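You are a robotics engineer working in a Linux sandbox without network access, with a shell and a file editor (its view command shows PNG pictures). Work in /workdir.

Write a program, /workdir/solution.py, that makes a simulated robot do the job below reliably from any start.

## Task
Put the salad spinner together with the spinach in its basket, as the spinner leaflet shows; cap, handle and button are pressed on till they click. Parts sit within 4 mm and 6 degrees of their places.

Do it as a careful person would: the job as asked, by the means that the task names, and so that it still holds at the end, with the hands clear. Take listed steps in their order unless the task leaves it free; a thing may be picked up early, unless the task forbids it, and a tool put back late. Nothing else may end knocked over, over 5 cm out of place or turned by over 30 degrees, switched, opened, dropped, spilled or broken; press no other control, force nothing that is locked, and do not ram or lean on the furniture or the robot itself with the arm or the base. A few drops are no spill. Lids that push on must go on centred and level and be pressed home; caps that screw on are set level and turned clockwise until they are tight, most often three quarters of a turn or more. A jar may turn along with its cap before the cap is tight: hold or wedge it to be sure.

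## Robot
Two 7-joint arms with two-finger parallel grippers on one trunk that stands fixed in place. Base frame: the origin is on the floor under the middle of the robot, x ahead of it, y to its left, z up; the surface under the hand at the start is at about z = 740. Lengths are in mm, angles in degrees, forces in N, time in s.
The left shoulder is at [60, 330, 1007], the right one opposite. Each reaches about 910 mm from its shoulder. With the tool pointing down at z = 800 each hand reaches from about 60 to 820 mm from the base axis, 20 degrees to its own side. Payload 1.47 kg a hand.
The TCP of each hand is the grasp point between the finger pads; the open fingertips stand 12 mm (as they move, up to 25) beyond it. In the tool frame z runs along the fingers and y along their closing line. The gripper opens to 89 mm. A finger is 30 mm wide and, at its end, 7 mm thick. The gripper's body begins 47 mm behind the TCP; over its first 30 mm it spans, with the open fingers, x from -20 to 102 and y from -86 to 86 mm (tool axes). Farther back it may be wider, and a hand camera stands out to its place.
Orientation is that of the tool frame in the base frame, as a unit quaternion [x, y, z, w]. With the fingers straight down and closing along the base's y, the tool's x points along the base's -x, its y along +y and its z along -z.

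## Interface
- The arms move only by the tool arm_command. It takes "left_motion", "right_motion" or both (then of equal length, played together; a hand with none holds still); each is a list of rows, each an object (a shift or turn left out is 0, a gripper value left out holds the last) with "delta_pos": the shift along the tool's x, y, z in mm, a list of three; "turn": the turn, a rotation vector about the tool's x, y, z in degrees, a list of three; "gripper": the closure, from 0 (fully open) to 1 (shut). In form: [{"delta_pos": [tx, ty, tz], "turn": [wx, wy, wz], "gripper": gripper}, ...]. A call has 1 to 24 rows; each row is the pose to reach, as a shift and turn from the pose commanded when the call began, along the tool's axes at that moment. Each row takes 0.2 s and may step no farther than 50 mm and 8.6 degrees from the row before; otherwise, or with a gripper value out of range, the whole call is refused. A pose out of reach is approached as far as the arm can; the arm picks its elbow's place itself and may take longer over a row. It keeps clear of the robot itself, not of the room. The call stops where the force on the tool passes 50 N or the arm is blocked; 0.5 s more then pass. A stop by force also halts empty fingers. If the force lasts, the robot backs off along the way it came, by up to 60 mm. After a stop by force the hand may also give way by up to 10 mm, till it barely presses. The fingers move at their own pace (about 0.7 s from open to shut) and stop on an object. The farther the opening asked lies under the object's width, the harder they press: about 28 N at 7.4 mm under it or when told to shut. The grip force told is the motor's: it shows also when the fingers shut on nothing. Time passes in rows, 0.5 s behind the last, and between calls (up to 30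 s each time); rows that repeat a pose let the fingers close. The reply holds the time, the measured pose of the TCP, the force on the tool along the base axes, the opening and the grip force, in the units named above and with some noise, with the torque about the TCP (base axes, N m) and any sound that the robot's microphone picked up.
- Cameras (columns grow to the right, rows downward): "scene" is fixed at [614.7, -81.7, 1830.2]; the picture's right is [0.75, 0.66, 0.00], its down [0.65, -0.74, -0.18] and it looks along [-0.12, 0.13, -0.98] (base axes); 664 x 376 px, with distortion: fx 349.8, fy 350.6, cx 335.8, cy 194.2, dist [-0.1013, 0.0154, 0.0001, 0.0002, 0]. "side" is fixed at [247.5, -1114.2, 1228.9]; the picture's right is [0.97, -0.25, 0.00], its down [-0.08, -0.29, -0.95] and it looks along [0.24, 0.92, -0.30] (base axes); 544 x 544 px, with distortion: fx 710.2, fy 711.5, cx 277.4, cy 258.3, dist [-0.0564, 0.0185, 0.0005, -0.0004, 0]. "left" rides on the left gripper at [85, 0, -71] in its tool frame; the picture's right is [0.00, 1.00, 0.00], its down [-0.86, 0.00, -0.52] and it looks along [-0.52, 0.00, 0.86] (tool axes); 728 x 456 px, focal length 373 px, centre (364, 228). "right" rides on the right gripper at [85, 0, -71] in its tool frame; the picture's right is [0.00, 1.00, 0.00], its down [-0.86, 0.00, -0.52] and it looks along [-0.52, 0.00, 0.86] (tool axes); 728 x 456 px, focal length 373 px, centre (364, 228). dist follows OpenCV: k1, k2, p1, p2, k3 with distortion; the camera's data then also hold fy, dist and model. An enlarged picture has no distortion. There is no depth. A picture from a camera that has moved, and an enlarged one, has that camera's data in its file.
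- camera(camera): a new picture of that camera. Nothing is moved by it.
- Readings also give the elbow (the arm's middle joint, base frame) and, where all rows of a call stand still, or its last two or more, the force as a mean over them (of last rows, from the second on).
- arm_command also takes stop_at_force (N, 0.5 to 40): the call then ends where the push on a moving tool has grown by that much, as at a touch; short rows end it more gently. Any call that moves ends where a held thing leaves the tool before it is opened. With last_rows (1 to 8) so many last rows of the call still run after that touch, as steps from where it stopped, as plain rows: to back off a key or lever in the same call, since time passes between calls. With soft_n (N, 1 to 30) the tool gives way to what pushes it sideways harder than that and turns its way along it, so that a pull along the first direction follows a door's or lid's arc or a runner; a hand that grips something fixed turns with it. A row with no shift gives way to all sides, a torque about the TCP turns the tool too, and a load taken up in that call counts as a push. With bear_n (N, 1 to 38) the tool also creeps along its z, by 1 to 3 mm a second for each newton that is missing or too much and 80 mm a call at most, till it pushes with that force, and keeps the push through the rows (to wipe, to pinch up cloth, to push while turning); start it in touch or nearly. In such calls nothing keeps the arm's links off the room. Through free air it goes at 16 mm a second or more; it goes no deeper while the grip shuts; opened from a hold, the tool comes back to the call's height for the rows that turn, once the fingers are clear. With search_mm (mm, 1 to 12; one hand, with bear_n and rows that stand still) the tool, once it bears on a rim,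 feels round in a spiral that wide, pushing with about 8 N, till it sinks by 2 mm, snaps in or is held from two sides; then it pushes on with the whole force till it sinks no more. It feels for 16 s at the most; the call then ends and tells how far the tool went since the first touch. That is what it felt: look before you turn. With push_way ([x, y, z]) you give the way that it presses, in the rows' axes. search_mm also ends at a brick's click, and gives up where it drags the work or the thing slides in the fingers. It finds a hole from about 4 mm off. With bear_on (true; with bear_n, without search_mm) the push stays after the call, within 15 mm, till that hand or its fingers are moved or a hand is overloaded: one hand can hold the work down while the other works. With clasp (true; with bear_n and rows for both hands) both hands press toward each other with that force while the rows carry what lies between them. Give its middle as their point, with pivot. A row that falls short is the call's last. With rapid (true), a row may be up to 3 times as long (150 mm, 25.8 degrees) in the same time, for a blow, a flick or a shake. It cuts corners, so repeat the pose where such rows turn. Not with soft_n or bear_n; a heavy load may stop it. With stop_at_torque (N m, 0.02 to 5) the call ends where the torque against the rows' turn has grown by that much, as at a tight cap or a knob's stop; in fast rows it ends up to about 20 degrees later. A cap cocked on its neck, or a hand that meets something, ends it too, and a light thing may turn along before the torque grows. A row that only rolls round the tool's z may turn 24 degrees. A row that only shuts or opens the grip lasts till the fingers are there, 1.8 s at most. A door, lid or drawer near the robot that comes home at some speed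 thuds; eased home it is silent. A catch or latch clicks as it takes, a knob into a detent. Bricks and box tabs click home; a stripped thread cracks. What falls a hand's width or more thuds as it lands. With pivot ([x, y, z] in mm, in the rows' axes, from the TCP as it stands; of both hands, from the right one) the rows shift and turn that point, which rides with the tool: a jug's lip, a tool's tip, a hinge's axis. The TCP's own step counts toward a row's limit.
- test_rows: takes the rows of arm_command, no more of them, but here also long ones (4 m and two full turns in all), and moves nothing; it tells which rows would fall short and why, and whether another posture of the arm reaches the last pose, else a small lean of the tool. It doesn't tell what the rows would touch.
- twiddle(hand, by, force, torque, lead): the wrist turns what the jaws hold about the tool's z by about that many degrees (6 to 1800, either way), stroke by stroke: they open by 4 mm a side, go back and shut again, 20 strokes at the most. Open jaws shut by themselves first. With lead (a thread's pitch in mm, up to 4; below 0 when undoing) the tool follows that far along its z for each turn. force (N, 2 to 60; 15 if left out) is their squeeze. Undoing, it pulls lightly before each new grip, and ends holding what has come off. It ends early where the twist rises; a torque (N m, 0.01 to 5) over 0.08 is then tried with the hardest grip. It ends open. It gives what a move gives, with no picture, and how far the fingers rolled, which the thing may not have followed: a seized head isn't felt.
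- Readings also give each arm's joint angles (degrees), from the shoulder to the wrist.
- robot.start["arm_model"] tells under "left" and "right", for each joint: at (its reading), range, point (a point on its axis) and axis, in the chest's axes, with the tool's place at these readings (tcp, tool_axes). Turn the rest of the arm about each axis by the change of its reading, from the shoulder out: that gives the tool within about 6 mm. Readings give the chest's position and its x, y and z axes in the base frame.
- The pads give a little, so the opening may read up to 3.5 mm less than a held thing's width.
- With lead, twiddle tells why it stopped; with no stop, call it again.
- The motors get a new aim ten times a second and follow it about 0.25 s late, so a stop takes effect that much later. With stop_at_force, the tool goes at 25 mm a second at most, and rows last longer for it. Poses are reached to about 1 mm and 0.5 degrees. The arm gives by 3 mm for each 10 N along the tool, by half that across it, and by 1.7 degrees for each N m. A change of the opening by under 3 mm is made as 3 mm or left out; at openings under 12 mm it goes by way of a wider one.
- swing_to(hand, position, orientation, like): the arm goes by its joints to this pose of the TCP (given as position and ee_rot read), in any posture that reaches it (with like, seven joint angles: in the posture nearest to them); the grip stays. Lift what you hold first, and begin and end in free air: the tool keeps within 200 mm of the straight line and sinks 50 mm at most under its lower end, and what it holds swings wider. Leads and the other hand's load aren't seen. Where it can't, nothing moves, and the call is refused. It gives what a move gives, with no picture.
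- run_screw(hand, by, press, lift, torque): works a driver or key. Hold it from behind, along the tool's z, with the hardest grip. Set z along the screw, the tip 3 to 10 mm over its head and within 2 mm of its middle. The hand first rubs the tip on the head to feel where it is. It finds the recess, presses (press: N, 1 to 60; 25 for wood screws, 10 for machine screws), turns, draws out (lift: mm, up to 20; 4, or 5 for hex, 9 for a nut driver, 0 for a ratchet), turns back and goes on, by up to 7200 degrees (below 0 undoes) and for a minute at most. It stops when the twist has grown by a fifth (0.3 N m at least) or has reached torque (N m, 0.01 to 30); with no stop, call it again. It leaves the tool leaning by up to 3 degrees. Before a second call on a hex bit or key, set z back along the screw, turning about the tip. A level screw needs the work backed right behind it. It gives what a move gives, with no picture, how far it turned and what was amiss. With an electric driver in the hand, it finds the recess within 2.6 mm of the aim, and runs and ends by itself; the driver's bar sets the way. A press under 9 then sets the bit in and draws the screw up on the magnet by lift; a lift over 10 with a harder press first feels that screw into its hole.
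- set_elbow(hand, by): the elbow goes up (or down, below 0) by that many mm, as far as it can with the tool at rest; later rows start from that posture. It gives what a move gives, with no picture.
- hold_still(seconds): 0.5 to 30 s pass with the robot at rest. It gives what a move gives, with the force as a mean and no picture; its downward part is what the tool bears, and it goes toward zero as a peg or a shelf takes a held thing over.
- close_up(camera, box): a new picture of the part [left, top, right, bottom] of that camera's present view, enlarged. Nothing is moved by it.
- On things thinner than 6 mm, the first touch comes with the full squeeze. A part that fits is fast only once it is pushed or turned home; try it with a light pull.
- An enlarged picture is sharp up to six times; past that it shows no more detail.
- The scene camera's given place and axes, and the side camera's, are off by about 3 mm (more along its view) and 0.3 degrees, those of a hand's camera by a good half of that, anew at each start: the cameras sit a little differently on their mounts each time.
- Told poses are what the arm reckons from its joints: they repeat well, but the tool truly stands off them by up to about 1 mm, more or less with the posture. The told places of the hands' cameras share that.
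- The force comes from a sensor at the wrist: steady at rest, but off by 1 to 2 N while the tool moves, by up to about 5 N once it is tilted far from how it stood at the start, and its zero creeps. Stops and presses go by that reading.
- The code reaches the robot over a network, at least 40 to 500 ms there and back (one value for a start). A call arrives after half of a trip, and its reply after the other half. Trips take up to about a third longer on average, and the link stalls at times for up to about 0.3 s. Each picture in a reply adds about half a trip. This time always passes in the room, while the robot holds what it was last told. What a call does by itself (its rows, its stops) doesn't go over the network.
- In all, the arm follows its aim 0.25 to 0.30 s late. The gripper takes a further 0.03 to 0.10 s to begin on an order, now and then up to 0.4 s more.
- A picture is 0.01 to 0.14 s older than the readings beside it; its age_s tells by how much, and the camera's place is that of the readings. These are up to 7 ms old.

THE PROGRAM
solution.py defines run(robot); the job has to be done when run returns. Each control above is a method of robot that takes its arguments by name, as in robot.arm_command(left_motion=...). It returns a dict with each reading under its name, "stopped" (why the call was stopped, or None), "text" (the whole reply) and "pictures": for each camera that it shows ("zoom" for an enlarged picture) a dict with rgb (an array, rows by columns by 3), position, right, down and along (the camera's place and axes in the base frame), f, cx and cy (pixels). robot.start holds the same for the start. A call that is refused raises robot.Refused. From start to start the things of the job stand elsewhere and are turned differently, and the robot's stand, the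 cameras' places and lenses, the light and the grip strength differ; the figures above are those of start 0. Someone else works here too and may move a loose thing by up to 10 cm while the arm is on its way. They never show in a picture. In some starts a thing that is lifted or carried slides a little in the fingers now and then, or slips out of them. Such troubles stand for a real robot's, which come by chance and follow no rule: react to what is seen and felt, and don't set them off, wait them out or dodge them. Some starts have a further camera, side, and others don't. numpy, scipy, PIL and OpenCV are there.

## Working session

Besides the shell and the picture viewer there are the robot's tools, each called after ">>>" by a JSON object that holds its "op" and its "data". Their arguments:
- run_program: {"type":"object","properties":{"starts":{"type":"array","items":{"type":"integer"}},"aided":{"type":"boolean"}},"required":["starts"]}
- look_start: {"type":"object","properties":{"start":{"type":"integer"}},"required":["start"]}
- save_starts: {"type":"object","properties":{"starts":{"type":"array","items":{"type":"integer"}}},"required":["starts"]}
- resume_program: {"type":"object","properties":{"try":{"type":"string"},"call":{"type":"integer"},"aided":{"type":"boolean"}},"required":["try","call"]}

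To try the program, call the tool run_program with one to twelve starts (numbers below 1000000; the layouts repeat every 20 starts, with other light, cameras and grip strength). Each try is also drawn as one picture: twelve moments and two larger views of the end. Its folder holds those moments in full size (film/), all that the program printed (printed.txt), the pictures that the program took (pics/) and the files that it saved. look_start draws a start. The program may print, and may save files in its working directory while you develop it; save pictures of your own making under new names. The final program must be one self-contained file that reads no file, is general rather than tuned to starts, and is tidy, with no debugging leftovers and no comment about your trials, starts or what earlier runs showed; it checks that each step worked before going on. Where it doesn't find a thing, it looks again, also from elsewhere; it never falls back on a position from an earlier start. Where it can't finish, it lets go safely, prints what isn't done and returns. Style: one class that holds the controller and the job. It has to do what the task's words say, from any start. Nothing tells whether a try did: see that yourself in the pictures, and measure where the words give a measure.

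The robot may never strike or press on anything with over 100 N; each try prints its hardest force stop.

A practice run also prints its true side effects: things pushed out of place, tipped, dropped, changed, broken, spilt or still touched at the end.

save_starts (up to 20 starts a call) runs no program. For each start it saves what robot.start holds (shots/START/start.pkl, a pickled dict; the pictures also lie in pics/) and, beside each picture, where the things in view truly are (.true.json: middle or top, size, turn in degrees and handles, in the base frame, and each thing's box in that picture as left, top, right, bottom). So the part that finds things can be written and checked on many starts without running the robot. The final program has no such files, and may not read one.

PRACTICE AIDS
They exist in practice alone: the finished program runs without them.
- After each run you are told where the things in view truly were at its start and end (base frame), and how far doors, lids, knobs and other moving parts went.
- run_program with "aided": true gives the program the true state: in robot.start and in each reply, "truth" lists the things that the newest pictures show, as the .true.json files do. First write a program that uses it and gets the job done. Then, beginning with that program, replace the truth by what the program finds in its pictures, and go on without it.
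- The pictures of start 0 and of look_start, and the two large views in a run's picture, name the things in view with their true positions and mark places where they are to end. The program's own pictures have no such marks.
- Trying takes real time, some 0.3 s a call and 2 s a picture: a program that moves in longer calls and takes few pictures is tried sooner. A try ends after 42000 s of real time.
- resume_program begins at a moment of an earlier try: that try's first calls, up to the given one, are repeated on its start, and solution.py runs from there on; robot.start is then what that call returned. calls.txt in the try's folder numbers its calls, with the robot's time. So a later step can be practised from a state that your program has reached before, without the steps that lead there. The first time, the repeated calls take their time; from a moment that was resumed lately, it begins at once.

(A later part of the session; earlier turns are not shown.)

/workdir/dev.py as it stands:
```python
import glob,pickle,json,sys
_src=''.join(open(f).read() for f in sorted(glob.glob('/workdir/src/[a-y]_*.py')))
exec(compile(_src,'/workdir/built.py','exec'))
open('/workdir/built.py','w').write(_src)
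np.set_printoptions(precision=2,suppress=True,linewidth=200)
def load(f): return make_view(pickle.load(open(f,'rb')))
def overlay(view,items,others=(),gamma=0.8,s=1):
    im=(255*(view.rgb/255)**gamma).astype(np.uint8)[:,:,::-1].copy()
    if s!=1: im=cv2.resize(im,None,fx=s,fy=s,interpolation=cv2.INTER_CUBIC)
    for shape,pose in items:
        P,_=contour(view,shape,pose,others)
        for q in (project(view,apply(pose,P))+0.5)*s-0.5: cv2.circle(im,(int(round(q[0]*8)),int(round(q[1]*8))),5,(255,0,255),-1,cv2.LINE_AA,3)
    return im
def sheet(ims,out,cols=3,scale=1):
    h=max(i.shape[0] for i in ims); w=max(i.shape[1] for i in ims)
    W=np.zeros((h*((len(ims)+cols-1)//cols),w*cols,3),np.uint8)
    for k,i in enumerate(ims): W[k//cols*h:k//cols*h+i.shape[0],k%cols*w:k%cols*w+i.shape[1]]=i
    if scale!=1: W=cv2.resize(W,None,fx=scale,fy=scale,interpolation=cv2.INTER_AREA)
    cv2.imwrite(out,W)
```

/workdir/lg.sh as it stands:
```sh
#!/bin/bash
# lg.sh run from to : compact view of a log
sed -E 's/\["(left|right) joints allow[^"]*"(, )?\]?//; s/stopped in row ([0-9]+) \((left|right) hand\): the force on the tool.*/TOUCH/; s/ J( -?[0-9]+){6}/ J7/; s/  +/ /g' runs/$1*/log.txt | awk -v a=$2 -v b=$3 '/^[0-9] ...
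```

>>> {"op": "run_program", "data": {"starts": [3,0], "aided": true}}

```text
start 3: the program ran to its end; ended at 821 s after 406 calls; force stops 0; side effects: none; picture: runs/019_start3/film.png
truly, at the start (base frame, mm): spinner bowl middle [620.0, 25.0, 788.0], turned -95.0 degrees; spinner basket middle [651.0, 256.0, 780.0], turned -85.0 degrees; bunch of fresh spinach middle [681.0, 406.0, 764.0], turned -85.0 degrees; bunch of fresh spinach middle [615.0, 381.0, 764.0], turned -25.0 degrees; bunch of fresh spinach middle [528.0, 210.0, 764.0], turned 118.0 degrees; drive disc middle [509.0, 349.0, 765.0], turned -85.0 degrees; spinner lid middle [651.0, -198.0, 760.0], turned -90.0 degrees; small gear middle [587.0, -338.0, 752.0], turned -128.0 degrees; crank wheel middle [491.0, -133.0, 757.0], turned -120.0 degrees; axle cap middle [633.0, -340.0, 751.0], turned -90.0 degrees; crank handle middle [532.0, -249.0, 755.0], turned -153.0 degrees; brake button middle [681.0, -348.0, 759.0], turned 99.0 degrees; grey tray middle [598.0, -240.0, 745.0], turned -90.0 degrees; grey tray middle [581.0, 303.0, 745.0], turned -85.0 degrees
truly, at the end (base frame, mm): spinner bowl middle [620.0, 24.0, 788.0], turned -96.0 degrees; spinner basket middle [620.0, 23.0, 784.0], turned -101.0 degrees; bunch of fresh spinach middle [591.0, 39.0, 771.0], turned -116.0 degrees; bunch of fresh spinach middle [647.0, 38.0, 771.0], turned -55.0 degrees; bunch of fresh spinach middle [620.0, -8.0, 771.0], turned 104.0 degrees; drive disc middle [620.0, 24.0, 835.0], turned -91.0 degrees; spinner lid middle [620.0, 22.0, 846.0], turned -92.0 degrees; small gear middle [620.0, 23.0, 847.0], turned -91.0 degrees; crank wheel middle [618.0, -21.0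, 853.0], turned -91.0 degrees; axle cap middle [618.0, -20.0, 861.0], turned -17.0 degrees; crank handle middle [594.0, -26.0, 870.0], turned -61.0 degrees; brake button middle [702.0, -294.0, 759.0], turned 107.0 degrees; grey tray middle [598.0, -240.0, 745.0], turned -90.0 degrees; grey tray middle [581.0, 303.0, 745.0], turned -85.0 degrees; spinner leaflet middle [878.0, 135.0, 873.0], turned -86.0 degrees
Trying again: the handle does not click.
Trying again: the handle does not click.
Trying again: the handle does not click.
Trying again: the handle does not click.
Trying again: the handle does not click.
Stopped because the handle does not click. Not in place: button

start 0: the program ran to its end; ended at 728 s after 402 calls; force stops 0; side effects: none; picture: runs/019_start0/film.png
truly, at the start (base frame, mm): spinner bowl middle [584.0, 96.0, 788.0], turned -92.0 degrees; spinner basket middle [614.0, 298.0, 780.0], turned -90.0 degrees; bunch of fresh spinach middle [659.0, 424.0, 764.0], turned 21.0 degrees; bunch of fresh spinach middle [588.0, 425.0, 764.0], turned -30.0 degrees; bunch of fresh spinach middle [449.0, 229.0, 764.0], turned -46.0 degrees; drive disc middle [480.0, 402.0, 765.0], turned -90.0 degrees; spinner lid middle [601.0, -148.0, 760.0], turned -90.0 degrees; small gear middle [545.0, -300.0, 752.0], turned 61.0 degrees; crank wheel middle [459.0, -154.0, 757.0], turned -159.0 degrees; axle cap middle [655.0, -282.0, 751.0], turned 177.0 degrees; crank handle middle [411.0, -278.0, 755.0], turned -115.0 degrees; brake button middle [459.0, -322.0, 759.0], turned 1.0 degrees; grey tray middle [548.0, -190.0, 745.0], turned -90.0 degrees; grey tray middle [548.0, 350.0, 745.0], turned -90.0 degrees
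truly, at the end (base frame, mm): spinner bowl middle [583.0, 95.0, 788.0], turned -92.0 degrees; spinner basket middle [584.0, 94.0, 784.0], turned -90.0 degrees; bunch of fresh spinach middle [560.0, 113.0, 771.0], turned -7.0 degrees; bunch of fresh spinach middle [613.0, 108.0, 771.0], turned -60.0 degrees; bunch of fresh spinach middle [583.0, 63.0, 771.0], turned -61.0 degrees; drive disc middle [583.0, 93.0, 835.0], turned -90.0 degrees; spinner lid middle [583.0, 93.0, 846.0], turned -91.0 degrees; small gear middle [583.0, 93.0, 847.0], turned 90.0 degrees; crank wheel middle [582.0, 50.0, 853.0], turned -89.0 degrees; axle cap middle [583.0, 51.0, 861.0], turned -169.0 degrees; crank handle middle [592.0, 67.0, 870.0], turned -76.0 degrees; brake button middle [462.0, -323.0, 759.0], turned 1.0 degrees; grey tray middle [548.0, 350.0, 745.0], turned -90.0 degrees; grey tray middle [550.0, -190.0, 745.0], turned -90.0 degrees; spinner leaflet middle [843.0, 119.0, 873.0], turned -84.0 degrees
Trying again: the handle does not click.
Trying again: the handle does not click.
Trying again: the handle does not click.
Trying again: the handle does not click.
Trying again: the handle does not click.
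Stopped because the handle does not click. Not in place: button
```

```bash
cd /workdir && grep -E "DONE|PRINT|BEARINGS" runs/019_start3/log.txt | cut -c1-150; n=$(grep -n "DONE True wheel" runs/019_start3/log.txt | cut -d: -f1); ./lg.sh 019_start3 225 325 170 | grep -v "SPOTS review"
```

```text
DONE True basket z 748.0 err [1.1 0.2 0. ] yaw 0.0 lean 0.0/0 true [620.0, 24.0, 784.0]
  BEARINGS #30 [270] [(81, 764.0, 0), (91, 764.0, 0), (268, 771.0, 0)]
DONE True spinach z 751.0 err [ 1.1 -1.8  0. ] yaw 0.0 lean 0.0/0 true [620.0, -7.0, 771.0]
  BEARINGS #35 [30, 270] [(81, 764.0, 0), (29, 771.0, 0), (268, 771.0, 0)]
DONE True spinach z 751.0 err [ 1.1 -1.8  0. ] yaw 0.0 lean 0.0/0 true [620.0, -7.0, 771.0]
  BEARINGS #40 [35, 155, 275] [(152, 771.0, 0), (29, 771.0, 0), (268, 771.0, 0)]
DONE True spinach z 751.0 err [ 4.  -1.6  0. ] yaw 0.0 lean 0.0/0 true [620.0, -7.0, 771.0]
DONE True disc z 814.0 err [ 1.3 -0.   0.5] yaw -0.2 lean 0.0/0 true [621.0, 25.0, 835.0]
DONE True lid z 829.0 err [ 0.3  0.2 -0.5] yaw -0.1 lean 0.0/0 true [621.0, 24.0, 846.0]
DONE True gear z 839.0 err [ 0.2 -1.1  0. ] yaw 0.2 lean 0.0/0 true [621.0, 26.0, 847.0]
DONE True wheel z 839.0 err [-0.1 -1.  -0.5] yaw -0.1 lean 0.0/0 true [622.0, -18.0, 853.0]
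DONE True cap z 854.0 err [-0.3 -0.9 -0.5] yaw 0.0 lean 0.0/0 true [622.0, -18.0, 862.0]
DONE True handle z 853.0 err [ 0.1 -1.3  1. ] yaw 0.0 lean 0.0/0 true [600.0, -21.0, 870.0]
PRINT Trying again: the handle does not click.
PRINT Trying again: the handle does not click.
PRINT Trying again: the handle does not click.
PRINT Trying again: the handle does not click.
PRINT Trying again: the handle does not click.
PRINT Stopped because the handle does not click. Not in place: button
225 432s r take/travel 6 [ 633.8 -340.8 896.6] yaw -165 lean 0 F [0.2 0.4 0.1] o 88.7 0.1 J7 -22 
226 434s r take/travel/set_fingers 1 [ 633.4 -340.4 896.4] yaw -165 lean 0 F [0.1 0.4 0.2] o 27.6 0.0 J7 -22 
227 439s r take/travel/feel 20 [ 633.5 -339.8 797.5] yaw -165 lean 0 F [ 0.1 0.4 -0.1] o 27.6 0.1 J7 -25 
 MEASURE inspect take cap #69 score 0.81 z 742.2 err [-1.3 -0.4 -1.3] yaw 0.0 lean 0.1/0 true [633.0, -340.0, 751.0]
229 441s r take 2 [ 631.6 -340.5 793.1] yaw -165 lean 0 F [-0.1 0.5 0. ] o 27.6 0.1 J7 -25 
230 443s r take/feel 8 [ 631.4 -340. 774.1] yaw -165 lean 0 F [ 0.2 -0.1 0. ] o 27.6 0.0 J7 -25 
231 444s r take/set_fingers 1 [ 631.6 -339.9 774.4] yaw -165 lean 0 F [ 0.2 -0.1 0.1] o 18.9 27.5 J7 -25 
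232 446s r take/rise 3 [ 631.2 -339.9 794.5] yaw -165 lean 0 F [0.4 0.3 0.1] o 18.9 28.1 J7 -25 
233 449s r put/travel 7 [ 630.6 -340.5 916. ] yaw -165 lean 0 F [ 0.5 -0.1 -0.5] o 18.9 28.1 J7 -22 
234 452s r put/travel 10 [620.9 -70. 926.5] yaw -91 lean 0 F [ 0. -0.3 -0.2] o 18.9 27.8 J7 -65 
 MEASURE measure_hold put cap #70 score 0.94 z 894.0 err [ 0.2 -2.3 -2.5] yaw 0.0 lean 1.0/0 true [621.0, -68.0, 904.0]
 MEASURE sight_seat run wheel #71 score 0.72 z 838.0 err [-0. -1.4 -1.5] yaw -0.1 lean 0.0/0 true [622.0, -18.0, 853.0]
 SEAT cap #71 True z 839.0 err [-0. -1.4 -0.5] yaw -0.1 lean 0.0/0 true [622.0, -18.0, 853.0]
237 455s r put 5 [622.2 -17.2 924.4] yaw -91 lean 1 F [0.3 0.6 0. ] o 18.9 27.7 J7 -60 
238 457s r put 3 [621.6 -19.2 918.7] yaw -91 lean 1 F [0.3 0.4 0.3] o 18.9 27.6 J7 -60 
239 462s r put/insert/feel 20 [621.4 -19. 884.9] yaw -91 lean 1 F [-0.1 -0.4 0.7] o 18.9 27.9 J7 -60 ['TOUCH']
240 463s r put/let_go/set_fingers 1 [621.6 -18. 884.7] yaw -91 lean 1 F [ 0.5 -0.2 0.3] o 27.6 0.2 J7 -60 
241 465s r put/let_go/rise 4 [621.2 -18.3 914.7] yaw -91 lean 1 F [0.3 0.4 0. ] o 27.6 0.1 J7 -60 
242 467s r confirm/look_at/travel 3 [621.7 -30.1 964. ] yaw -90 lean 16 F [-0.1 0.3 0.2] o 27.6 0.0 J7 -72 
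243 469s r confirm/look_at/travel/set_fingers 1 [621.8 -30. 963.9] yaw -90 lean 16 F [-0.1 0.3 0.4] o 88.7 0.0 J7 -72 
 MEASURE inspect confirm cap #72 score 0.91 z 851.5 err [-0.3 -0.9 -3. ] yaw 0.0 lean 0.5/0 true [622.0, -18.0, 862.0]
DONE True cap z 854.0 err [-0.3 -0.9 -0.5] yaw 0.0 lean 0.0/0 true [622.0, -18.0, 862.0]
245 470s r press/look_at/travel 1 [621.4 -28.8 962.9] yaw -90 lean 16 F [-0.3 0.6 0.1] o 88.7 0.0 J7 -72 
 MEASURE inspect press cap #73 score 0.90 z 852.3 err [-0.2 -0.7 -2.2] yaw 0.0 lean 0.0/0 true [622.0, -18.0, 862.0]
247 473s r press/travel 3 [622.2 -18.6 910.9] yaw -90 lean 0 F [0.2 0. 0. ] o 88.7 0.0 J7 -61 
248 475s r press/travel/set_fingers 1 [622.2 -18.8 911.1] yaw -90 lean 0 F [0.2 0.1 0.1] o 0.0 18.9 J7 -61 
249 476s r press 3 [622. -18.6 903.5] yaw -90 lean 0 F [0.6 0.2 0.3] o 0.0 18.9 J7 -61 
250 479s r press/feel 9 [621.5 -18.8 893.3] yaw -90 lean 0 F [0.1 0.2 0.7] o 0.0 21.7 J7 -61 ['TOUCH']
251 482s r press/bear 8 [621.7 -18.7 893. ] yaw -90 lean 1 F [-1.4 -0.8 8.6] o 0.0 21.9 J7 -61 bear_n=8 
252 484s r press/bear 8 [621.2 -19.1 892.8] yaw -90 lean 1 F [ 0.5 0.3 13.4] o 0.0 22.1 J7 -61 bear_n=14 
253 487s r press/bear 8 [621.3 -19.1 891.7] yaw -90 lean 1 F [-0.4 -0.6 20.2] o 0.0 21.9 J7 -61 bear_n=20 ['heard: snap']
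254 489s r press/bear 8 [621.3 -19.1 891.8] yaw -90 lean 1 F [ 0.7 0.3 14.1] o 0.0 21.8 J7 -61 bear_n=14 
255 492s r press/bear 8 [621.1 -19.3 891.9] yaw -90 lean 1 F [-0.3 0.5 9. ] o 0.0 21.8 J7 -61 bear_n=8 
256 494s r press/bear 8 [619.6 -20. 891.8] yaw -90 lean 0 F [0.2 0.2 0.8] o 0.0 22.2 J7 -61 bear_n=1 
257 496s r press/rise 3 [619.1 -20.6 916.8] yaw -90 lean 0 F [0.2 0.4 0. ] o 0.0 19.0 J7 -61 
258 499s r find/look_at/travel 11 [ 502. -266.6 1039.9] yaw -150 lean 31 F [0.4 0.6 0. ] o 0.0 19.4 J7 -35 
259 501s r find/look_at/travel/set_fingers 1 [ 502.3 -266.2 1039.9] yaw -150 lean 31 F [0.5 0.3 0.4] o 88.7 0.2 J7 -35 
 SPOTS search handle #74 40 0.71@538,-247 0.20@521,-260 0.00@493,-288 0.00@514,-288 0.00@536,-288 
 SPOTS identify handle #75 10 0.67@538,-247 
 MEASURE identify search handle #75 score 0.33 z 744.1 err [8.3 3.7 7.1] yaw 0.0 lean 0.0/84 true [533.0, -250.0, 755.0]
 MEASURE identify search handle #75 score 0.81 z 752.5 err [-0.1 -0.8 -1.3] yaw 0.0 lean 86.3/84 true [533.0, -250.0, 755.0]
 SPOTS search button #74 120 0.88@703,-295 0.11@723,-293 0.10@684,-294 0.06@714,-310 0.00@561,-468 
 SPOTS identify button #76 10 1.00@703,-295 
 MEASURE identify search button #76 score 0.83 z 742.3 err [ 0.8 -0.9 -1.7] yaw 0.0 lean 0.1/0 true [702.0, -294.0, 759.0]
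 MEASURE identify search button #76 score 0.39 z 752.6 err [ 2.9 -3. -3.4] yaw 0.0 lean 78.4/0 true [702.0, -294.0, 759.0]
263 506s r take/travel 6 [ 544.9 -246. 897.8] yaw -154 lean 4 F [ 0. 0.3 -0.2] o 88.7 0.0 J7 -17 
264 507s r take/travel/set_fingers 1 [ 544.9 -246.1 898.3] yaw -154 lean 4 F [ 0.1 0.1 -0.2] o 31.9 0.0 J7 -17 
265 512s r take/travel/feel 19 [ 545.1 -244.9 806.1] yaw -154 lean 4 F [0.4 0.4 0.3] o 31.9 0.1 J7 -19 
 MEASURE inspect take handle #77 score 0.78 z 751.7 err [-0.7 -0.6 -1.4] yaw 0.0 lean 83.8/84 true [533.0, -250.0, 755.0]
267 514s r take 1 [ 544. -245.1 802.8] yaw -154 lean 6 F [ 0.2 -0.1 0.3] o 31.9 0.1 J7 -20 
268 517s r take/feel 11 [ 543.3 -244.7 775.2] yaw -154 lean 6 F [0.6 0.3 0.2] o 31.9 0.0 J7 -21 
269 519s r take/set_fingers 1 [ 543.4 -244.7 775.3] yaw -154 lean 6 F [0.5 0.3 0.2] o 22.3 27.5 J7 -21 
270 520s r take/rise 3 [ 543.2 -244.6 795.1] yaw -154 lean 6 F [ 0.6 0.4 -0.2] o 22.3 28.2 J7 -21 
271 523s r put/travel 7 [ 543.3 -245.3 917.9] yaw -154 lean 6 F [ 0.4 0.1 -0.2] o 22.3 28.4 J7 -18 
272 527s r put/travel 16 [626.6 -60.2 942.5] yaw -77 lean 90 F [-0.8 0.4 -0.2] o 22.3 28.1 J7 -130 
273 529s r put/travel/feel 4 [625.7 -60.8 925.5] yaw -76 lean 90 F [-0.3 0.8 0.2] o 22.3 27.7 J7 -130 
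 MEASURE measure_hold put handle #78 score 0.70 z 892.0 err [-0.2 1. -1. ] yaw 0.0 lean 0.4/0 true [621.0, -42.0, 911.0]
 MEASURE sight_seat run wheel #79 score 0.52 z 838.8 err [ 0.3 0.1 -0.7] yaw -84.2 lean 0.0/0 true [620.0, -19.0, 853.0]
 SEAT handle #79 True z 839.0 err [ 0.3 0.1 -0.5] yaw -84.2 lean 0.0/0 true [620.0, -19.0, 853.0]
276 532s r put 3 [606.2 -40.1 922.9] yaw -71 lean 90 F [-0.8 0.9 -0.4] o 22.3 28.1 J7 -130 
277 533s r put 2 [605.8 -39. 917.2] yaw -70 lean 90 F [-1. 1. 0.3] o 22.3 27.7 J7 -130 
278 538s r put/insert/feel 19 [606.6 -39.9 884.4] yaw -71 lean 90 F [-0.5 0.7 0.7] o 22.3 28.4 J7 -132 ['TOUCH']
279 540s r put/let_go/set_fingers 1 [606.5 -39.9 884.4] yaw -70 lean 90 F [-0.7 0.7 0.2] o 31.9 0.0 J7 -132 
280 541s r put/let_go/rise 4 [606.5 -39.7 914.5] yaw -71 lean 90 F [-1. 1.1 -0.2] o 31.9 0.1 J7 -130 
281 543s r confirm/look_at/travel 2 [606.4 -40.2 941.9] yaw -70 lean 90 F [-0.9 0.8 -0.1] o 31.9 0.0 J7 -128 
282 546s r confirm/look_at/travel 11 [600.1 -30. 975.1] yaw -90 lean 16 F [-0.5 0.2 0.6] o 31.9 0.0 J7 -72 
283 548s r confirm/look_at/travel/set_fingers 1 [600.4 -29.7 975.1] yaw -90 lean 16 F [-0.5 0.5 0.4] o 88.7 0.1 J7 -72 
 MEASURE inspect confirm handle #80 score 0.76 z 850.4 err [ 0.1 -1.3 -1.6] yaw 0.0 lean 0.1/0 true [600.0, -21.0, 870.0]
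DONE True handle z 853.0 err [ 0.1 -1.3 1. ] yaw 0.0 lean 0.0/0 true [600.0, -21.0, 870.0]
285 550s r press/look_at/travel 1 [600.1 -31.8 973.3] yaw -90 lean 16 F [0.4 0.5 0.6] o 88.7 0.1 J7 -72 
 MEASURE inspect press handle #81 score 0.75 z 851.8 err [ 0.4 -0.7 -0.2] yaw 0.0 lean 0.3/0 true [600.0, -21.0, 870.0]
287 552s r press/travel 3 [599.9 -21.3 931.7] yaw -90 lean 0 F [0.6 0.1 0.4] o 88.7 0.1 J7 -62 
288 554s r press/travel/set_fingers 1 [599.9 -21.4 931.6] yaw -90 lean 0 F [0.4 0.2 0.4] o 0.0 22.8 J7 -62 
289 555s r press 3 [600. -21.9 923.9] yaw -90 lean 0 F [0.3 0.2 0.6] o 0.0 22.9 J7 -61 
290 558s r press/feel 9 [601.1 -21.2 912.6] yaw -90 lean 0 F [0.1 0. 1.4] o 0.0 21.7 J7 -61 ['TOUCH']
291 561s r press/bear 8 [601.2 -21.2 912.5] yaw -90 lean 0 F [0.6 0.8 6.2] o 0.0 22.2 J7 -61 bear_n=8 
292 563s r press/bear 8 [601.4 -21.3 912.4] yaw -90 lean 0 F [ 0.2 0.3 13.5] o 0.0 22.1 J7 -61 bear_n=14 
293 566s r press/bear 8 [601.1 -21.2 912.3] yaw -90 lean 1 F [ 0.9 0. 20.1] o 0.0 21.7 J7 -61 bear_n=20 
294 568s r press/bear 8 [601. -21.4 912.2] yaw -90 lean 1 F [ 0. 0. 26.2] o 0.0 22.9 J7 -61 bear_n=26 
295 571s r press/bear 8 [600.8 -21.4 912.2] yaw -90 lean 1 F [ 0.5 -0.1 31.3] o 0.0 21.6 J7 -61 bear_n=32 
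296 574s r press/bear 8 [600.7 -21.5 912.1] yaw -90 lean 1 F [ 0.8 0.9 38. ] o 0.0 22.2 J7 -61 bear_n=38 
297 576s r press/bear 8 [600.6 -21.8 912.1] yaw -90 lean 1 F [ 1.7 1.5 31.7] o 0.0 21.8 J7 -61 bear_n=32 
298 579s r press/bear 8 [600.3 -21.9 912.2] yaw -90 lean 1 F [ 2.7 1.3 25.7] o 0.0 22.0 J7 -61 bear_n=26 
299 581s r press/bear 8 [600.3 -21.9 912.2] yaw -90 lean 1 F [ 1.4 1.1 20.9] o 0.0 22.2 J7 -61 bear_n=20 
300 584s r press/bear 8 [600.1 -22. 912.3] yaw -90 lean 0 F [ 2.1 0.9 13.7] o 0.0 22.0 J7 -61 bear_n=14 
301 586s r press/bear 8 [600. -22.1 912.4] yaw -90 lean 0 F [1. 0.1 8.8] o 0.0 22.0 J7 -61 bear_n=8 
302 589s r press/bear 8 [598.4 -23. 912.4] yaw -90 lean 0 F [0.4 0. 0.8] o 0.0 22.6 J7 -61 bear_n=1 
303 590s r press/rise 3 [598.2 -23.2 937.7] yaw -90 lean 0 F [0.3 0. 0.5] o 0.0 22.2 J7 -61 
PRINT Trying again: the handle does not click.
304 592s r press/look_at/travel 3 [600.6 -31.5 970.9] yaw -90 lean 16 F [0.5 0.4 0.2] o 0.0 22.8 J7 -72 
305 594s r press/look_at/travel/set_fingers 1 [600.6 -31.4 970.7] yaw -90 lean 16 F [0.3 0.7 0. ] o 88.7 0.1 J7 -72 
 MEASURE inspect press handle #82 score 0.75 z 850.5 err [ 0.1 -0.8 -1.5] yaw 0.0 lean 0.3/0 true [598.0, -22.0, 870.0]
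307 596s r press/travel 3 [597.6 -23. 931. ] yaw -90 lean 0 F [ 0.2 0.7 -0.1] o 88.7 0.0 J7 -60 
308 598s r press/travel/set_fingers 1 [597.6 -23.2 931. ] yaw -90 lean 0 F [0.4 0.7 0. ] o 0.0 21.8 J7 -60 
309 600s r press 3 [598. -22.8 923. ] yaw -90 lean 0 F [0.5 0.1 0.2] o 0.0 22.2 J7 -60 
310 602s r press/feel 10 [598.2 -23.1 912.4] yaw -90 lean 0 F [0.4 0.2 1.4] o 0.0 21.7 J7 -60 ['TOUCH']
311 605s r press/bear 8 [598.6 -22.6 912.3] yaw -90 lean 0 F [-0.4 -0.7 8. ] o 0.0 22.3 J7 -61 bear_n=8 
312 608s r press/bear 8 [598.5 -22.7 912.2] yaw -90 lean 1 F [ 0.1 -0.1 13. ] o 0.0 22.2 J7 -61 bear_n=14 
313 610s r press/bear 8 [598.3 -22.9 912.1] yaw -90 lean 1 F [ 0.8 -0.1 19.6] o 0.0 22.4 J7 -61 bear_n=20 
314 613s r press/bear 8 [598.3 -23. 912. ] yaw -90 lean 1 F [ 0. 0. 26.1] o 0.0 22.0 J7 -61 bear_n=26 
315 615s r press/bear 8 [598.1 -23. 912. ] yaw -90 lean 1 F [ 0.7 0.2 31.4] o 0.0 22.7 J7 -61 bear_n=32 
316 618s r press/bear 8 [597.8 -23. 911.9] yaw -90 lean 2 F [ 0.8 0.4 38.1] o 0.0 22.3 J7 -60 bear_n=38 
317 620s r press/bear 8 [597.3 -23.1 912. ] yaw -90 lean 1 F [ 2.2 1.4 31.9] o 0.0 21.9 J7 -60 bear_n=32 
318 623s r press/bear 8 [596.9 -23.5 912. ] yaw -90 lean 2 F [ 3. 1.4 25.9] o 0.0 22.2 J7 -61 bear_n=26 
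319 626s r press/bear 8 [597.3 -23.5 912.1] yaw -90 lean 1 F [ 2.1 1.5 20.8] o 0.0 22.5 J7 -61 bear_n=20 
320 628s r press/bear 8 [597.4 -23.3 912.2] yaw -90 lean 1 F [ 2. 0.9 14.8] o 0.0 21.6 J7 -61 bear_n=14 
321 631s r press/bear 8 [597.5 -23.3 912.3] yaw -90 lean 0 F [2. 1. 7.8] o 0.0 21.6 J7 -61 bear_n=8 
322 633s r press/bear 8 [595.9 -24.2 912.4] yaw -90 lean 0 F [0.5 0. 0.9] o 0.0 21.5 J7 -61 bear_n=1 
323 635s r press/rise 3 [595.8 -24.4 937.3] yaw -90 lean 0 F [0.7 0. 0.1] o 0.0 21.5 J7 -61 
PRINT Trying again: the handle does not click.
324 636s r press/look_at/travel 3 [598. -32.6 970.2] yaw -90 lean 16 F [0.6 0.1 0.2] o 0.0 22.3 J7 -72 
325 638s r press/look_at/travel/set_fingers 1 [598.2 -32.9 970.1] yaw -90 lean 16 F [0.4 0.5 0.4] o 88.7 0.1 J7 -72 
 MEASURE inspect press handle #83 score 0.79 z 850.6 err [-0.3 -1. -1.4] yaw 0.0 lean 0.3/0 true [597.0, -23.0, 870.0]
```

View /workdir/runs/019_start3/film.png

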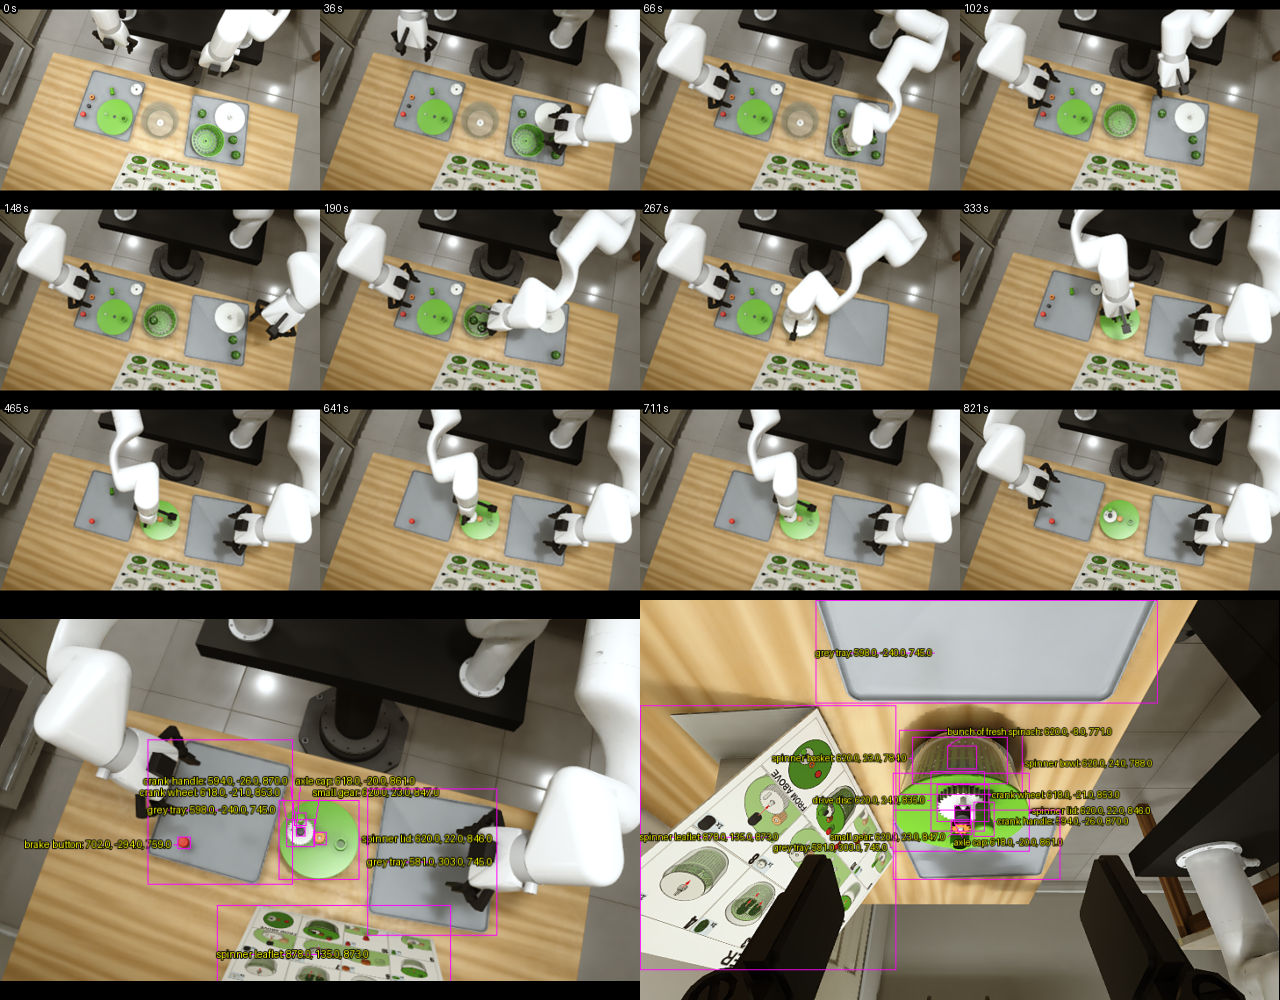

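```bash
cd /workdir && grep -E "sight_seat|SEAT|measure_hold" runs/019_start0/log.txt | cut -c1-150; k=$(grep "SEAT handle" runs/019_start0/log.txt | grep -o "#[0-9]*" | tr -d '#'); python3 rv.py 3 0.85 019_start3:78 79 71 019_start0:$((k-1)) $k $((k-8))
```

```text
  MEASURE measure_hold put basket #21 score 0.52 z 854.2 err [-0.1  1.7  0.2] yaw 0.0 lean 0.9/0 true [586.0, 95.0, 890.0]
  MEASURE measure_hold put disc #43 score 0.73 z 851.8 err [0.7 1.  0.3] yaw 0.3 lean 0.7/0 true [584.0, 94.0, 873.0]
  MEASURE measure_hold put lid #50 score 0.72 z 874.1 err [ 0.3 -1.2  0.6] yaw 0.4 lean 0.2/0 true [585.0, 93.0, 890.0]
  MEASURE measure_hold put gear #56 score 0.70 z 879.8 err [ 0.3 -0.7  0.8] yaw -0.5 lean 0.3/0 true [570.0, 46.0, 887.0]
  MEASURE sight_seat run disc #57 score 0.63 z 814.0 err [ 0.1 -1.   0.5] yaw 0.8 lean 0.0/0 true [584.0, 94.0, 835.0]
  SEAT gear #57 True z 814.0 err [ 0.1 -1.   0.5] yaw 0.8 lean 0.0/0 true [584.0, 94.0, 835.0]
  MEASURE measure_hold put wheel #62 score 0.64 z 879.4 err [-0.2  0.  -0.1] yaw -0.1 lean 0.2/0 true [585.0, 23.0, 893.0]
  MEASURE sight_seat run lid #63 score 0.68 z 829.0 err [ 0.6 -0.5 -0.5] yaw -0.5 lean 0.0/0 true [584.0, 94.0, 846.0]
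  SEAT wheel #63 True z 829.0 err [ 0.6 -0.5 -0.5] yaw -0.5 lean 0.0/0 true [584.0, 94.0, 846.0]
  MEASURE measure_hold put cap #68 score 0.96 z 893.4 err [ 0.6 -1.8 -1.1] yaw 0.0 lean 0.7/0 true [583.0, 2.0, 902.0]
  MEASURE sight_seat run wheel #69 score 0.67 z 838.9 err [ 0.9 -1.4 -0.6] yaw -0.3 lean 0.0/0 true [584.0, 52.0, 853.0]
  SEAT cap #69 True z 839.0 err [ 0.9 -1.4 -0.5] yaw -0.3 lean 0.0/0 true [584.0, 52.0, 853.0]
  MEASURE measure_hold put handle #75 score 0.19 z 890.5 err [ 1.7  1.9 -1.5] yaw 0.0 lean 0.4/9 true [586.0, 29.0, 910.0]
  MEASURE sight_seat run wheel #76 score 0.56 z 839.0 err [-0.1  0.3 -0.5] yaw 155.9 lean 0.0/0 true [584.0, 52.0, 853.0]
  SEAT handle #76 True z 839.0 err [-0.1  0.3 -0.5] yaw 155.9 lean 0.0/0 true [584.0, 52.0, 853.0]
```

View /workdir/v.png

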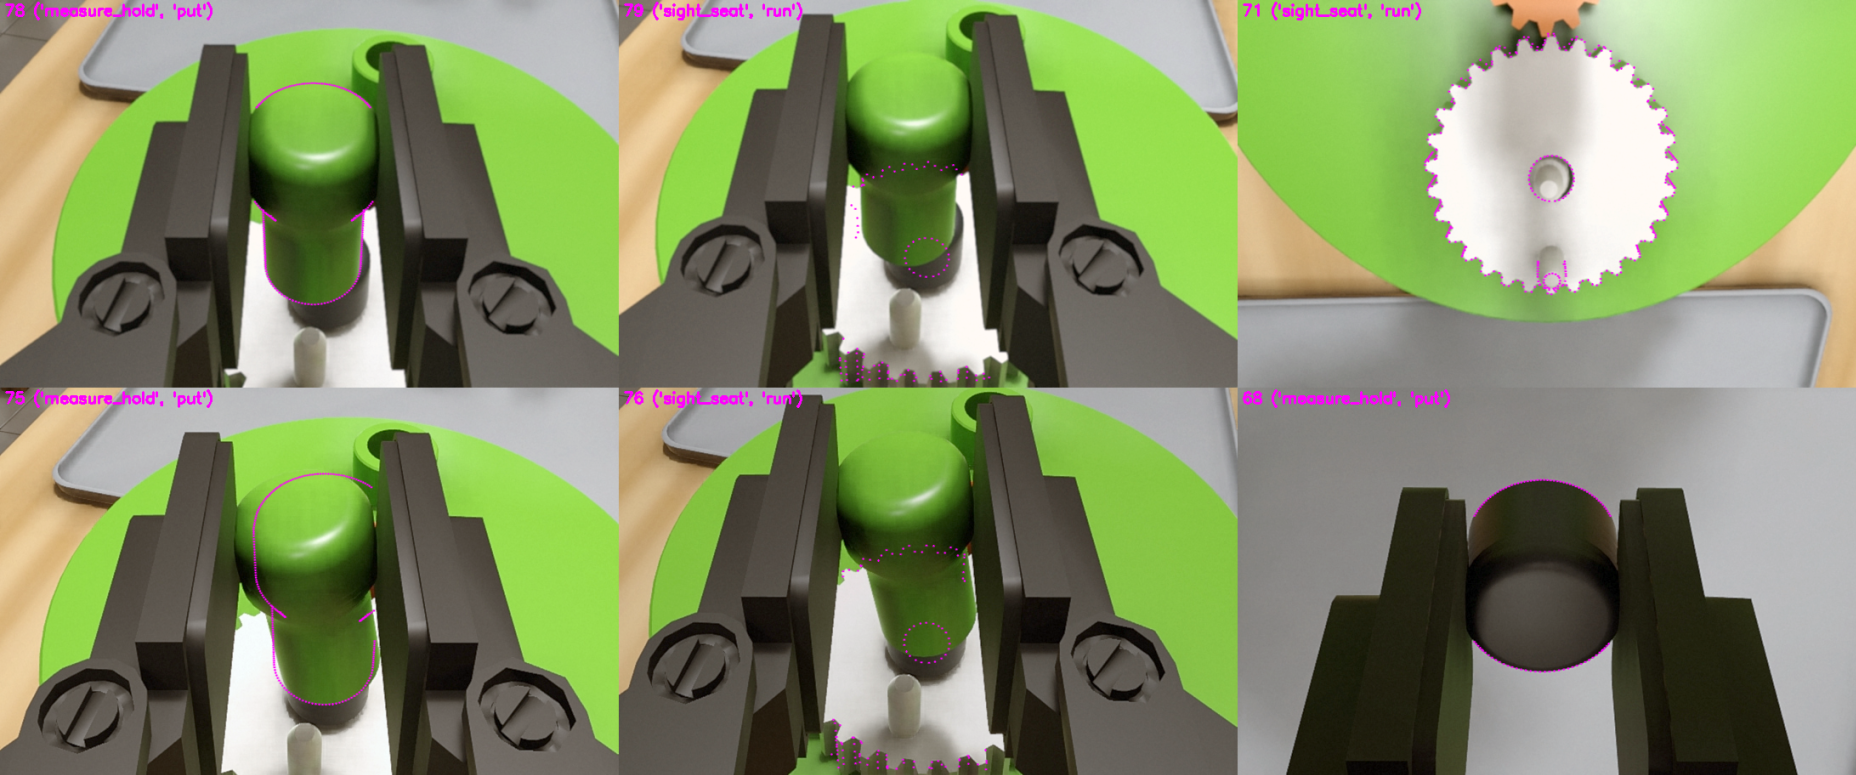

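```bash
cd /workdir && ./lg.sh 019_start0 252 282 170 | grep -v "SPOTS review"; python3 rv.py 3 0.85 019_start0:73 74 75; grep -E "confirm" runs/019_start*/log.txt | grep MEAS | cut -c6-150
```

```text
252 426s r press/bear 8 [584.4 52. 892.6] yaw -90 lean 1 F [ 0.6 0.3 14.2] o 0.0 22.4 J7 -53 bear_n=14 
253 428s r press/bear 8 [584.3 51.9 892.7] yaw -90 lean 0 F [1.3 0.9 8.6] o 0.0 22.1 J7 -53 bear_n=8 
254 431s r press/bear 8 [582.8 51.2 893. ] yaw -90 lean 0 F [-0.1 0.1 1.1] o 0.0 22.1 J7 -53 bear_n=1 
255 432s r press/rise 3 [583. 50.5 918.3] yaw -90 lean 0 F [ 0. 0.3 -0.1] o 0.0 22.3 J7 -53 
256 436s r find/look_at/travel 14 [ 377.9 -296.5 1037.6] yaw -150 lean 31 F [0.2 0.4 0.2] o 0.0 22.5 J7 -34 
257 438s r find/look_at/travel/set_fingers 1 [ 378.7 -296. 1037.8] yaw -150 lean 31 F [0.3 0.5 0.5] o 88.8 0.1 J7 -34 
 SPOTS search handle #72 40 0.70@413,-272 0.23@407,-292 0.02@406,-238 0.02@386,-317 0.02@387,-254 
 SPOTS identify handle #73 10 0.62@413,-272 
 MEASURE identify search handle #73 score 0.29 z 744.0 err [4.5 8.4 7. ] yaw 0.0 lean 0.0/84 true [411.0, -278.0, 755.0]
 MEASURE identify search handle #73 score 0.80 z 752.9 err [ 0.2 -0.8 -1.2] yaw 0.0 lean 87.1/84 true [411.0, -278.0, 755.0]
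260 441s r take/travel 7 [ 416.5 -265.7 899.8] yaw -115 lean 3 F [-0.1 0.3 0.3] o 88.8 0.1 J7 -56 
261 442s r take/travel/set_fingers 1 [ 416. -265.9 899.6] yaw -115 lean 3 F [-0.3 0.3 0.5] o 31.7 0.1 J7 -56 
262 447s r take/travel/feel 19 [ 416.7 -266.4 805.7] yaw -115 lean 3 F [ 0.2 -0.1 0.4] o 31.7 0.0 J7 -59 
 MEASURE inspect take handle #74 score 0.81 z 752.5 err [ 0.1 -0.1 -0.6] yaw 0.0 lean 83.9/84 true [411.0, -278.0, 755.0]
264 448s r take 1 [ 417.1 -266.8 804.1] yaw -115 lean 6 F [-0.1 0.2 0.3] o 31.7 0.1 J7 -64 
265 451s r take/feel 11 [ 416.1 -266.4 777.7] yaw -115 lean 6 F [-0.1 0.2 1.1] o 31.7 0.2 J7 -69 ['TOUCH']
266 453s r take/set_fingers 1 [ 416. -266.4 778.1] yaw -115 lean 6 F [-0.6 0.6 1.7] o 23.8 28.4 J7 -69 
267 454s r take/rise 3 [ 415.2 -266.4 797.6] yaw -115 lean 6 F [-0.3 0.2 0.3] o 23.8 27.9 J7 -66 
268 456s r put/travel 7 [ 415.3 -266.8 921.6] yaw -115 lean 6 F [-0.2 0. 0. ] o 23.8 28.1 J7 -59 
269 460s r put/travel 14 [589.5 9.4 943.9] yaw -75 lean 90 F [-0.1 0.4 0.8] o 23.8 27.8 J7 -134 
270 461s r put/travel/feel 4 [590.6 8.4 925.6] yaw -75 lean 90 F [0. 0.7 0.9] o 23.8 28.2 J7 -135 
 MEASURE measure_hold put handle #75 score 0.19 z 890.5 err [ 1.7 1.9 -1.5] yaw 0.0 lean 0.4/9 true [586.0, 29.0, 910.0]
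 MEASURE sight_seat run wheel #76 score 0.56 z 839.0 err [-0.1 0.3 -0.5] yaw 155.9 lean 0.0/0 true [584.0, 52.0, 853.0]
 SEAT handle #76 True z 839.0 err [-0.1 0.3 -0.5] yaw 155.9 lean 0.0/0 true [584.0, 52.0, 853.0]
273 465s r put 4 [599.8 50. 922.5] yaw -69 lean 90 F [0.2 0.5 0.6] o 23.8 27.7 J7 -129 
274 466s r put 2 [600.1 51.4 917.3] yaw -69 lean 90 F [0. 0.3 0.6] o 23.8 27.9 J7 -129 
275 471s r put/insert/feel 19 [601. 50.5 886.6] yaw -69 lean 90 F [0.2 0.7 1.5] o 23.8 27.7 J7 -131 ['TOUCH']
276 472s r put/let_go/set_fingers 1 [599.9 51.2 886.8] yaw -69 lean 90 F [-0.1 0.5 0.9] o 32.0 0.1 J7 -132 
277 474s r put/let_go/rise 4 [599.8 51.1 917.1] yaw -69 lean 90 F [0. 0.5 0.7] o 32.0 0.0 J7 -130 
278 475s r confirm/look_at/travel 2 [600.3 50.7 942.1] yaw -69 lean 90 F [0.2 0.8 0.6] o 32.0 0.0 J7 -128 
279 479s r confirm/look_at/travel 13 [588.8 63.1 978.5] yaw -120 lean 17 F [0.2 0.6 0.4] o 32.0 0.1 J7 -38 
280 480s r confirm/look_at/travel/set_fingers 1 [588.9 63. 978.4] yaw -120 lean 17 F [0.4 0.3 0.4] o 88.8 0.0 J7 -38 
 MEASURE inspect confirm handle #77 score 0.81 z 852.1 err [ 0.2 -0.3 0.1] yaw 0.0 lean 0.1/0 true [597.0, 71.0, 870.0]
DONE True handle z 853.0 err [ 0.2 -0.3 1. ] yaw 0.0 lean 0.0/0 true [597.0, 71.0, 870.0]
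282 482s r press/look_at/travel 1 [591.3 62.4 972. ] yaw -120 lean 16 F [0.1 0.4 0.2] o 88.8 0.0 J7 -38 
 MEASURE inspect press handle #78 score 0.84 z 852.3 err [0.3 0. 0.3] yaw 0.0 lean 0.1/0 true [597.0, 71.0, 870.0]
019_start0/log.txt:  MEASURE inspect confirm basket #23 score 0.73 z 747.1 err [-0.6 -0.4 -0.9] yaw 0.0 lean 0.1/0 true [585.0, 95.0, 784.0]
019_start0/log.txt:  MEASURE inspect confirm disc #45 score 0.73 z 813.3 err [ 0.1  0.6 -0.2] yaw 0.2 lean 0.2/0 true [584.0, 94.0, 835.0]
019_start0/log.txt:  MEASURE inspect confirm lid #52 score 0.81 z 830.2 err [ 0.6 -0.1  0.7] yaw -0.5 lean 0.3/0 true [584.0, 94.0, 846.0]
019_start0/log.txt:  MEASURE inspect confirm gear #58 score 0.82 z 839.2 err [ 0.4 -0.5  0.2] yaw -0.4 lean 0.3/0 true [584.0, 94.0, 847.0]
019_start0/log.txt:  MEASURE inspect confirm wheel #64 score 0.73 z 838.5 err [ 0.4 -0.6 -1. ] yaw -0.2 lean 0.5/0 true [584.0, 52.0, 853.0]
019_start0/log.txt:  MEASURE inspect confirm cap #70 score 0.92 z 853.6 err [-0.2 -0.  -0.9] yaw 0.0 lean 0.2/0 true [585.0, 52.0, 862.0]
019_start0/log.txt:  MEASURE inspect confirm handle #77 score 0.81 z 852.1 err [ 0.2 -0.3  0.1] yaw 0.0 lean 0.1/0 true [597.0, 71.0, 870.0]
019_start3/log.txt:  MEASURE inspect confirm basket #25 score 0.69 z 748.0 err [1.1 0.3 0. ] yaw 0.0 lean 0.1/0 true [620.0, 24.0, 784.0]
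019_start3/log.txt:  MEASURE inspect confirm disc #47 score 0.71 z 814.6 err [ 1.1 -0.1  1.1] yaw -0.2 lean 0.4/0 true [621.0, 25.0, 835.0]
019_start3/log.txt:  MEASURE inspect confirm lid #54 score 0.77 z 829.4 err [ 0.2  0.2 -0.1] yaw -0.1 lean 0.4/0 true [621.0, 24.0, 846.0]
019_start3/log.txt:  MEASURE inspect confirm gear #60 score 0.74 z 838.2 err [ 0.2 -1.  -0.8] yaw 0.2 lean 0.5/0 true [621.0, 26.0, 847.0]
019_start3/log.txt:  MEASURE inspect confirm wheel #66 score 0.61 z 838.2 err [-0.1 -0.9 -1.3] yaw -0.1 lean 0.6/0 true [622.0, -18.0, 853.0]
019_start3/log.txt:  MEASURE inspect confirm cap #72 score 0.91 z 851.5 err [-0.3 -0.9 -3. ] yaw 0.0 lean 0.5/0 true [622.0, -18.0, 862.0]
019_start3/log.txt:  MEASURE inspect confirm handle #80 score 0.76 z 850.4 err [ 0.1 -1.3 -1.6] yaw 0.0 lean 0.1/0 true [600.0, -21.0, 870.0]
```

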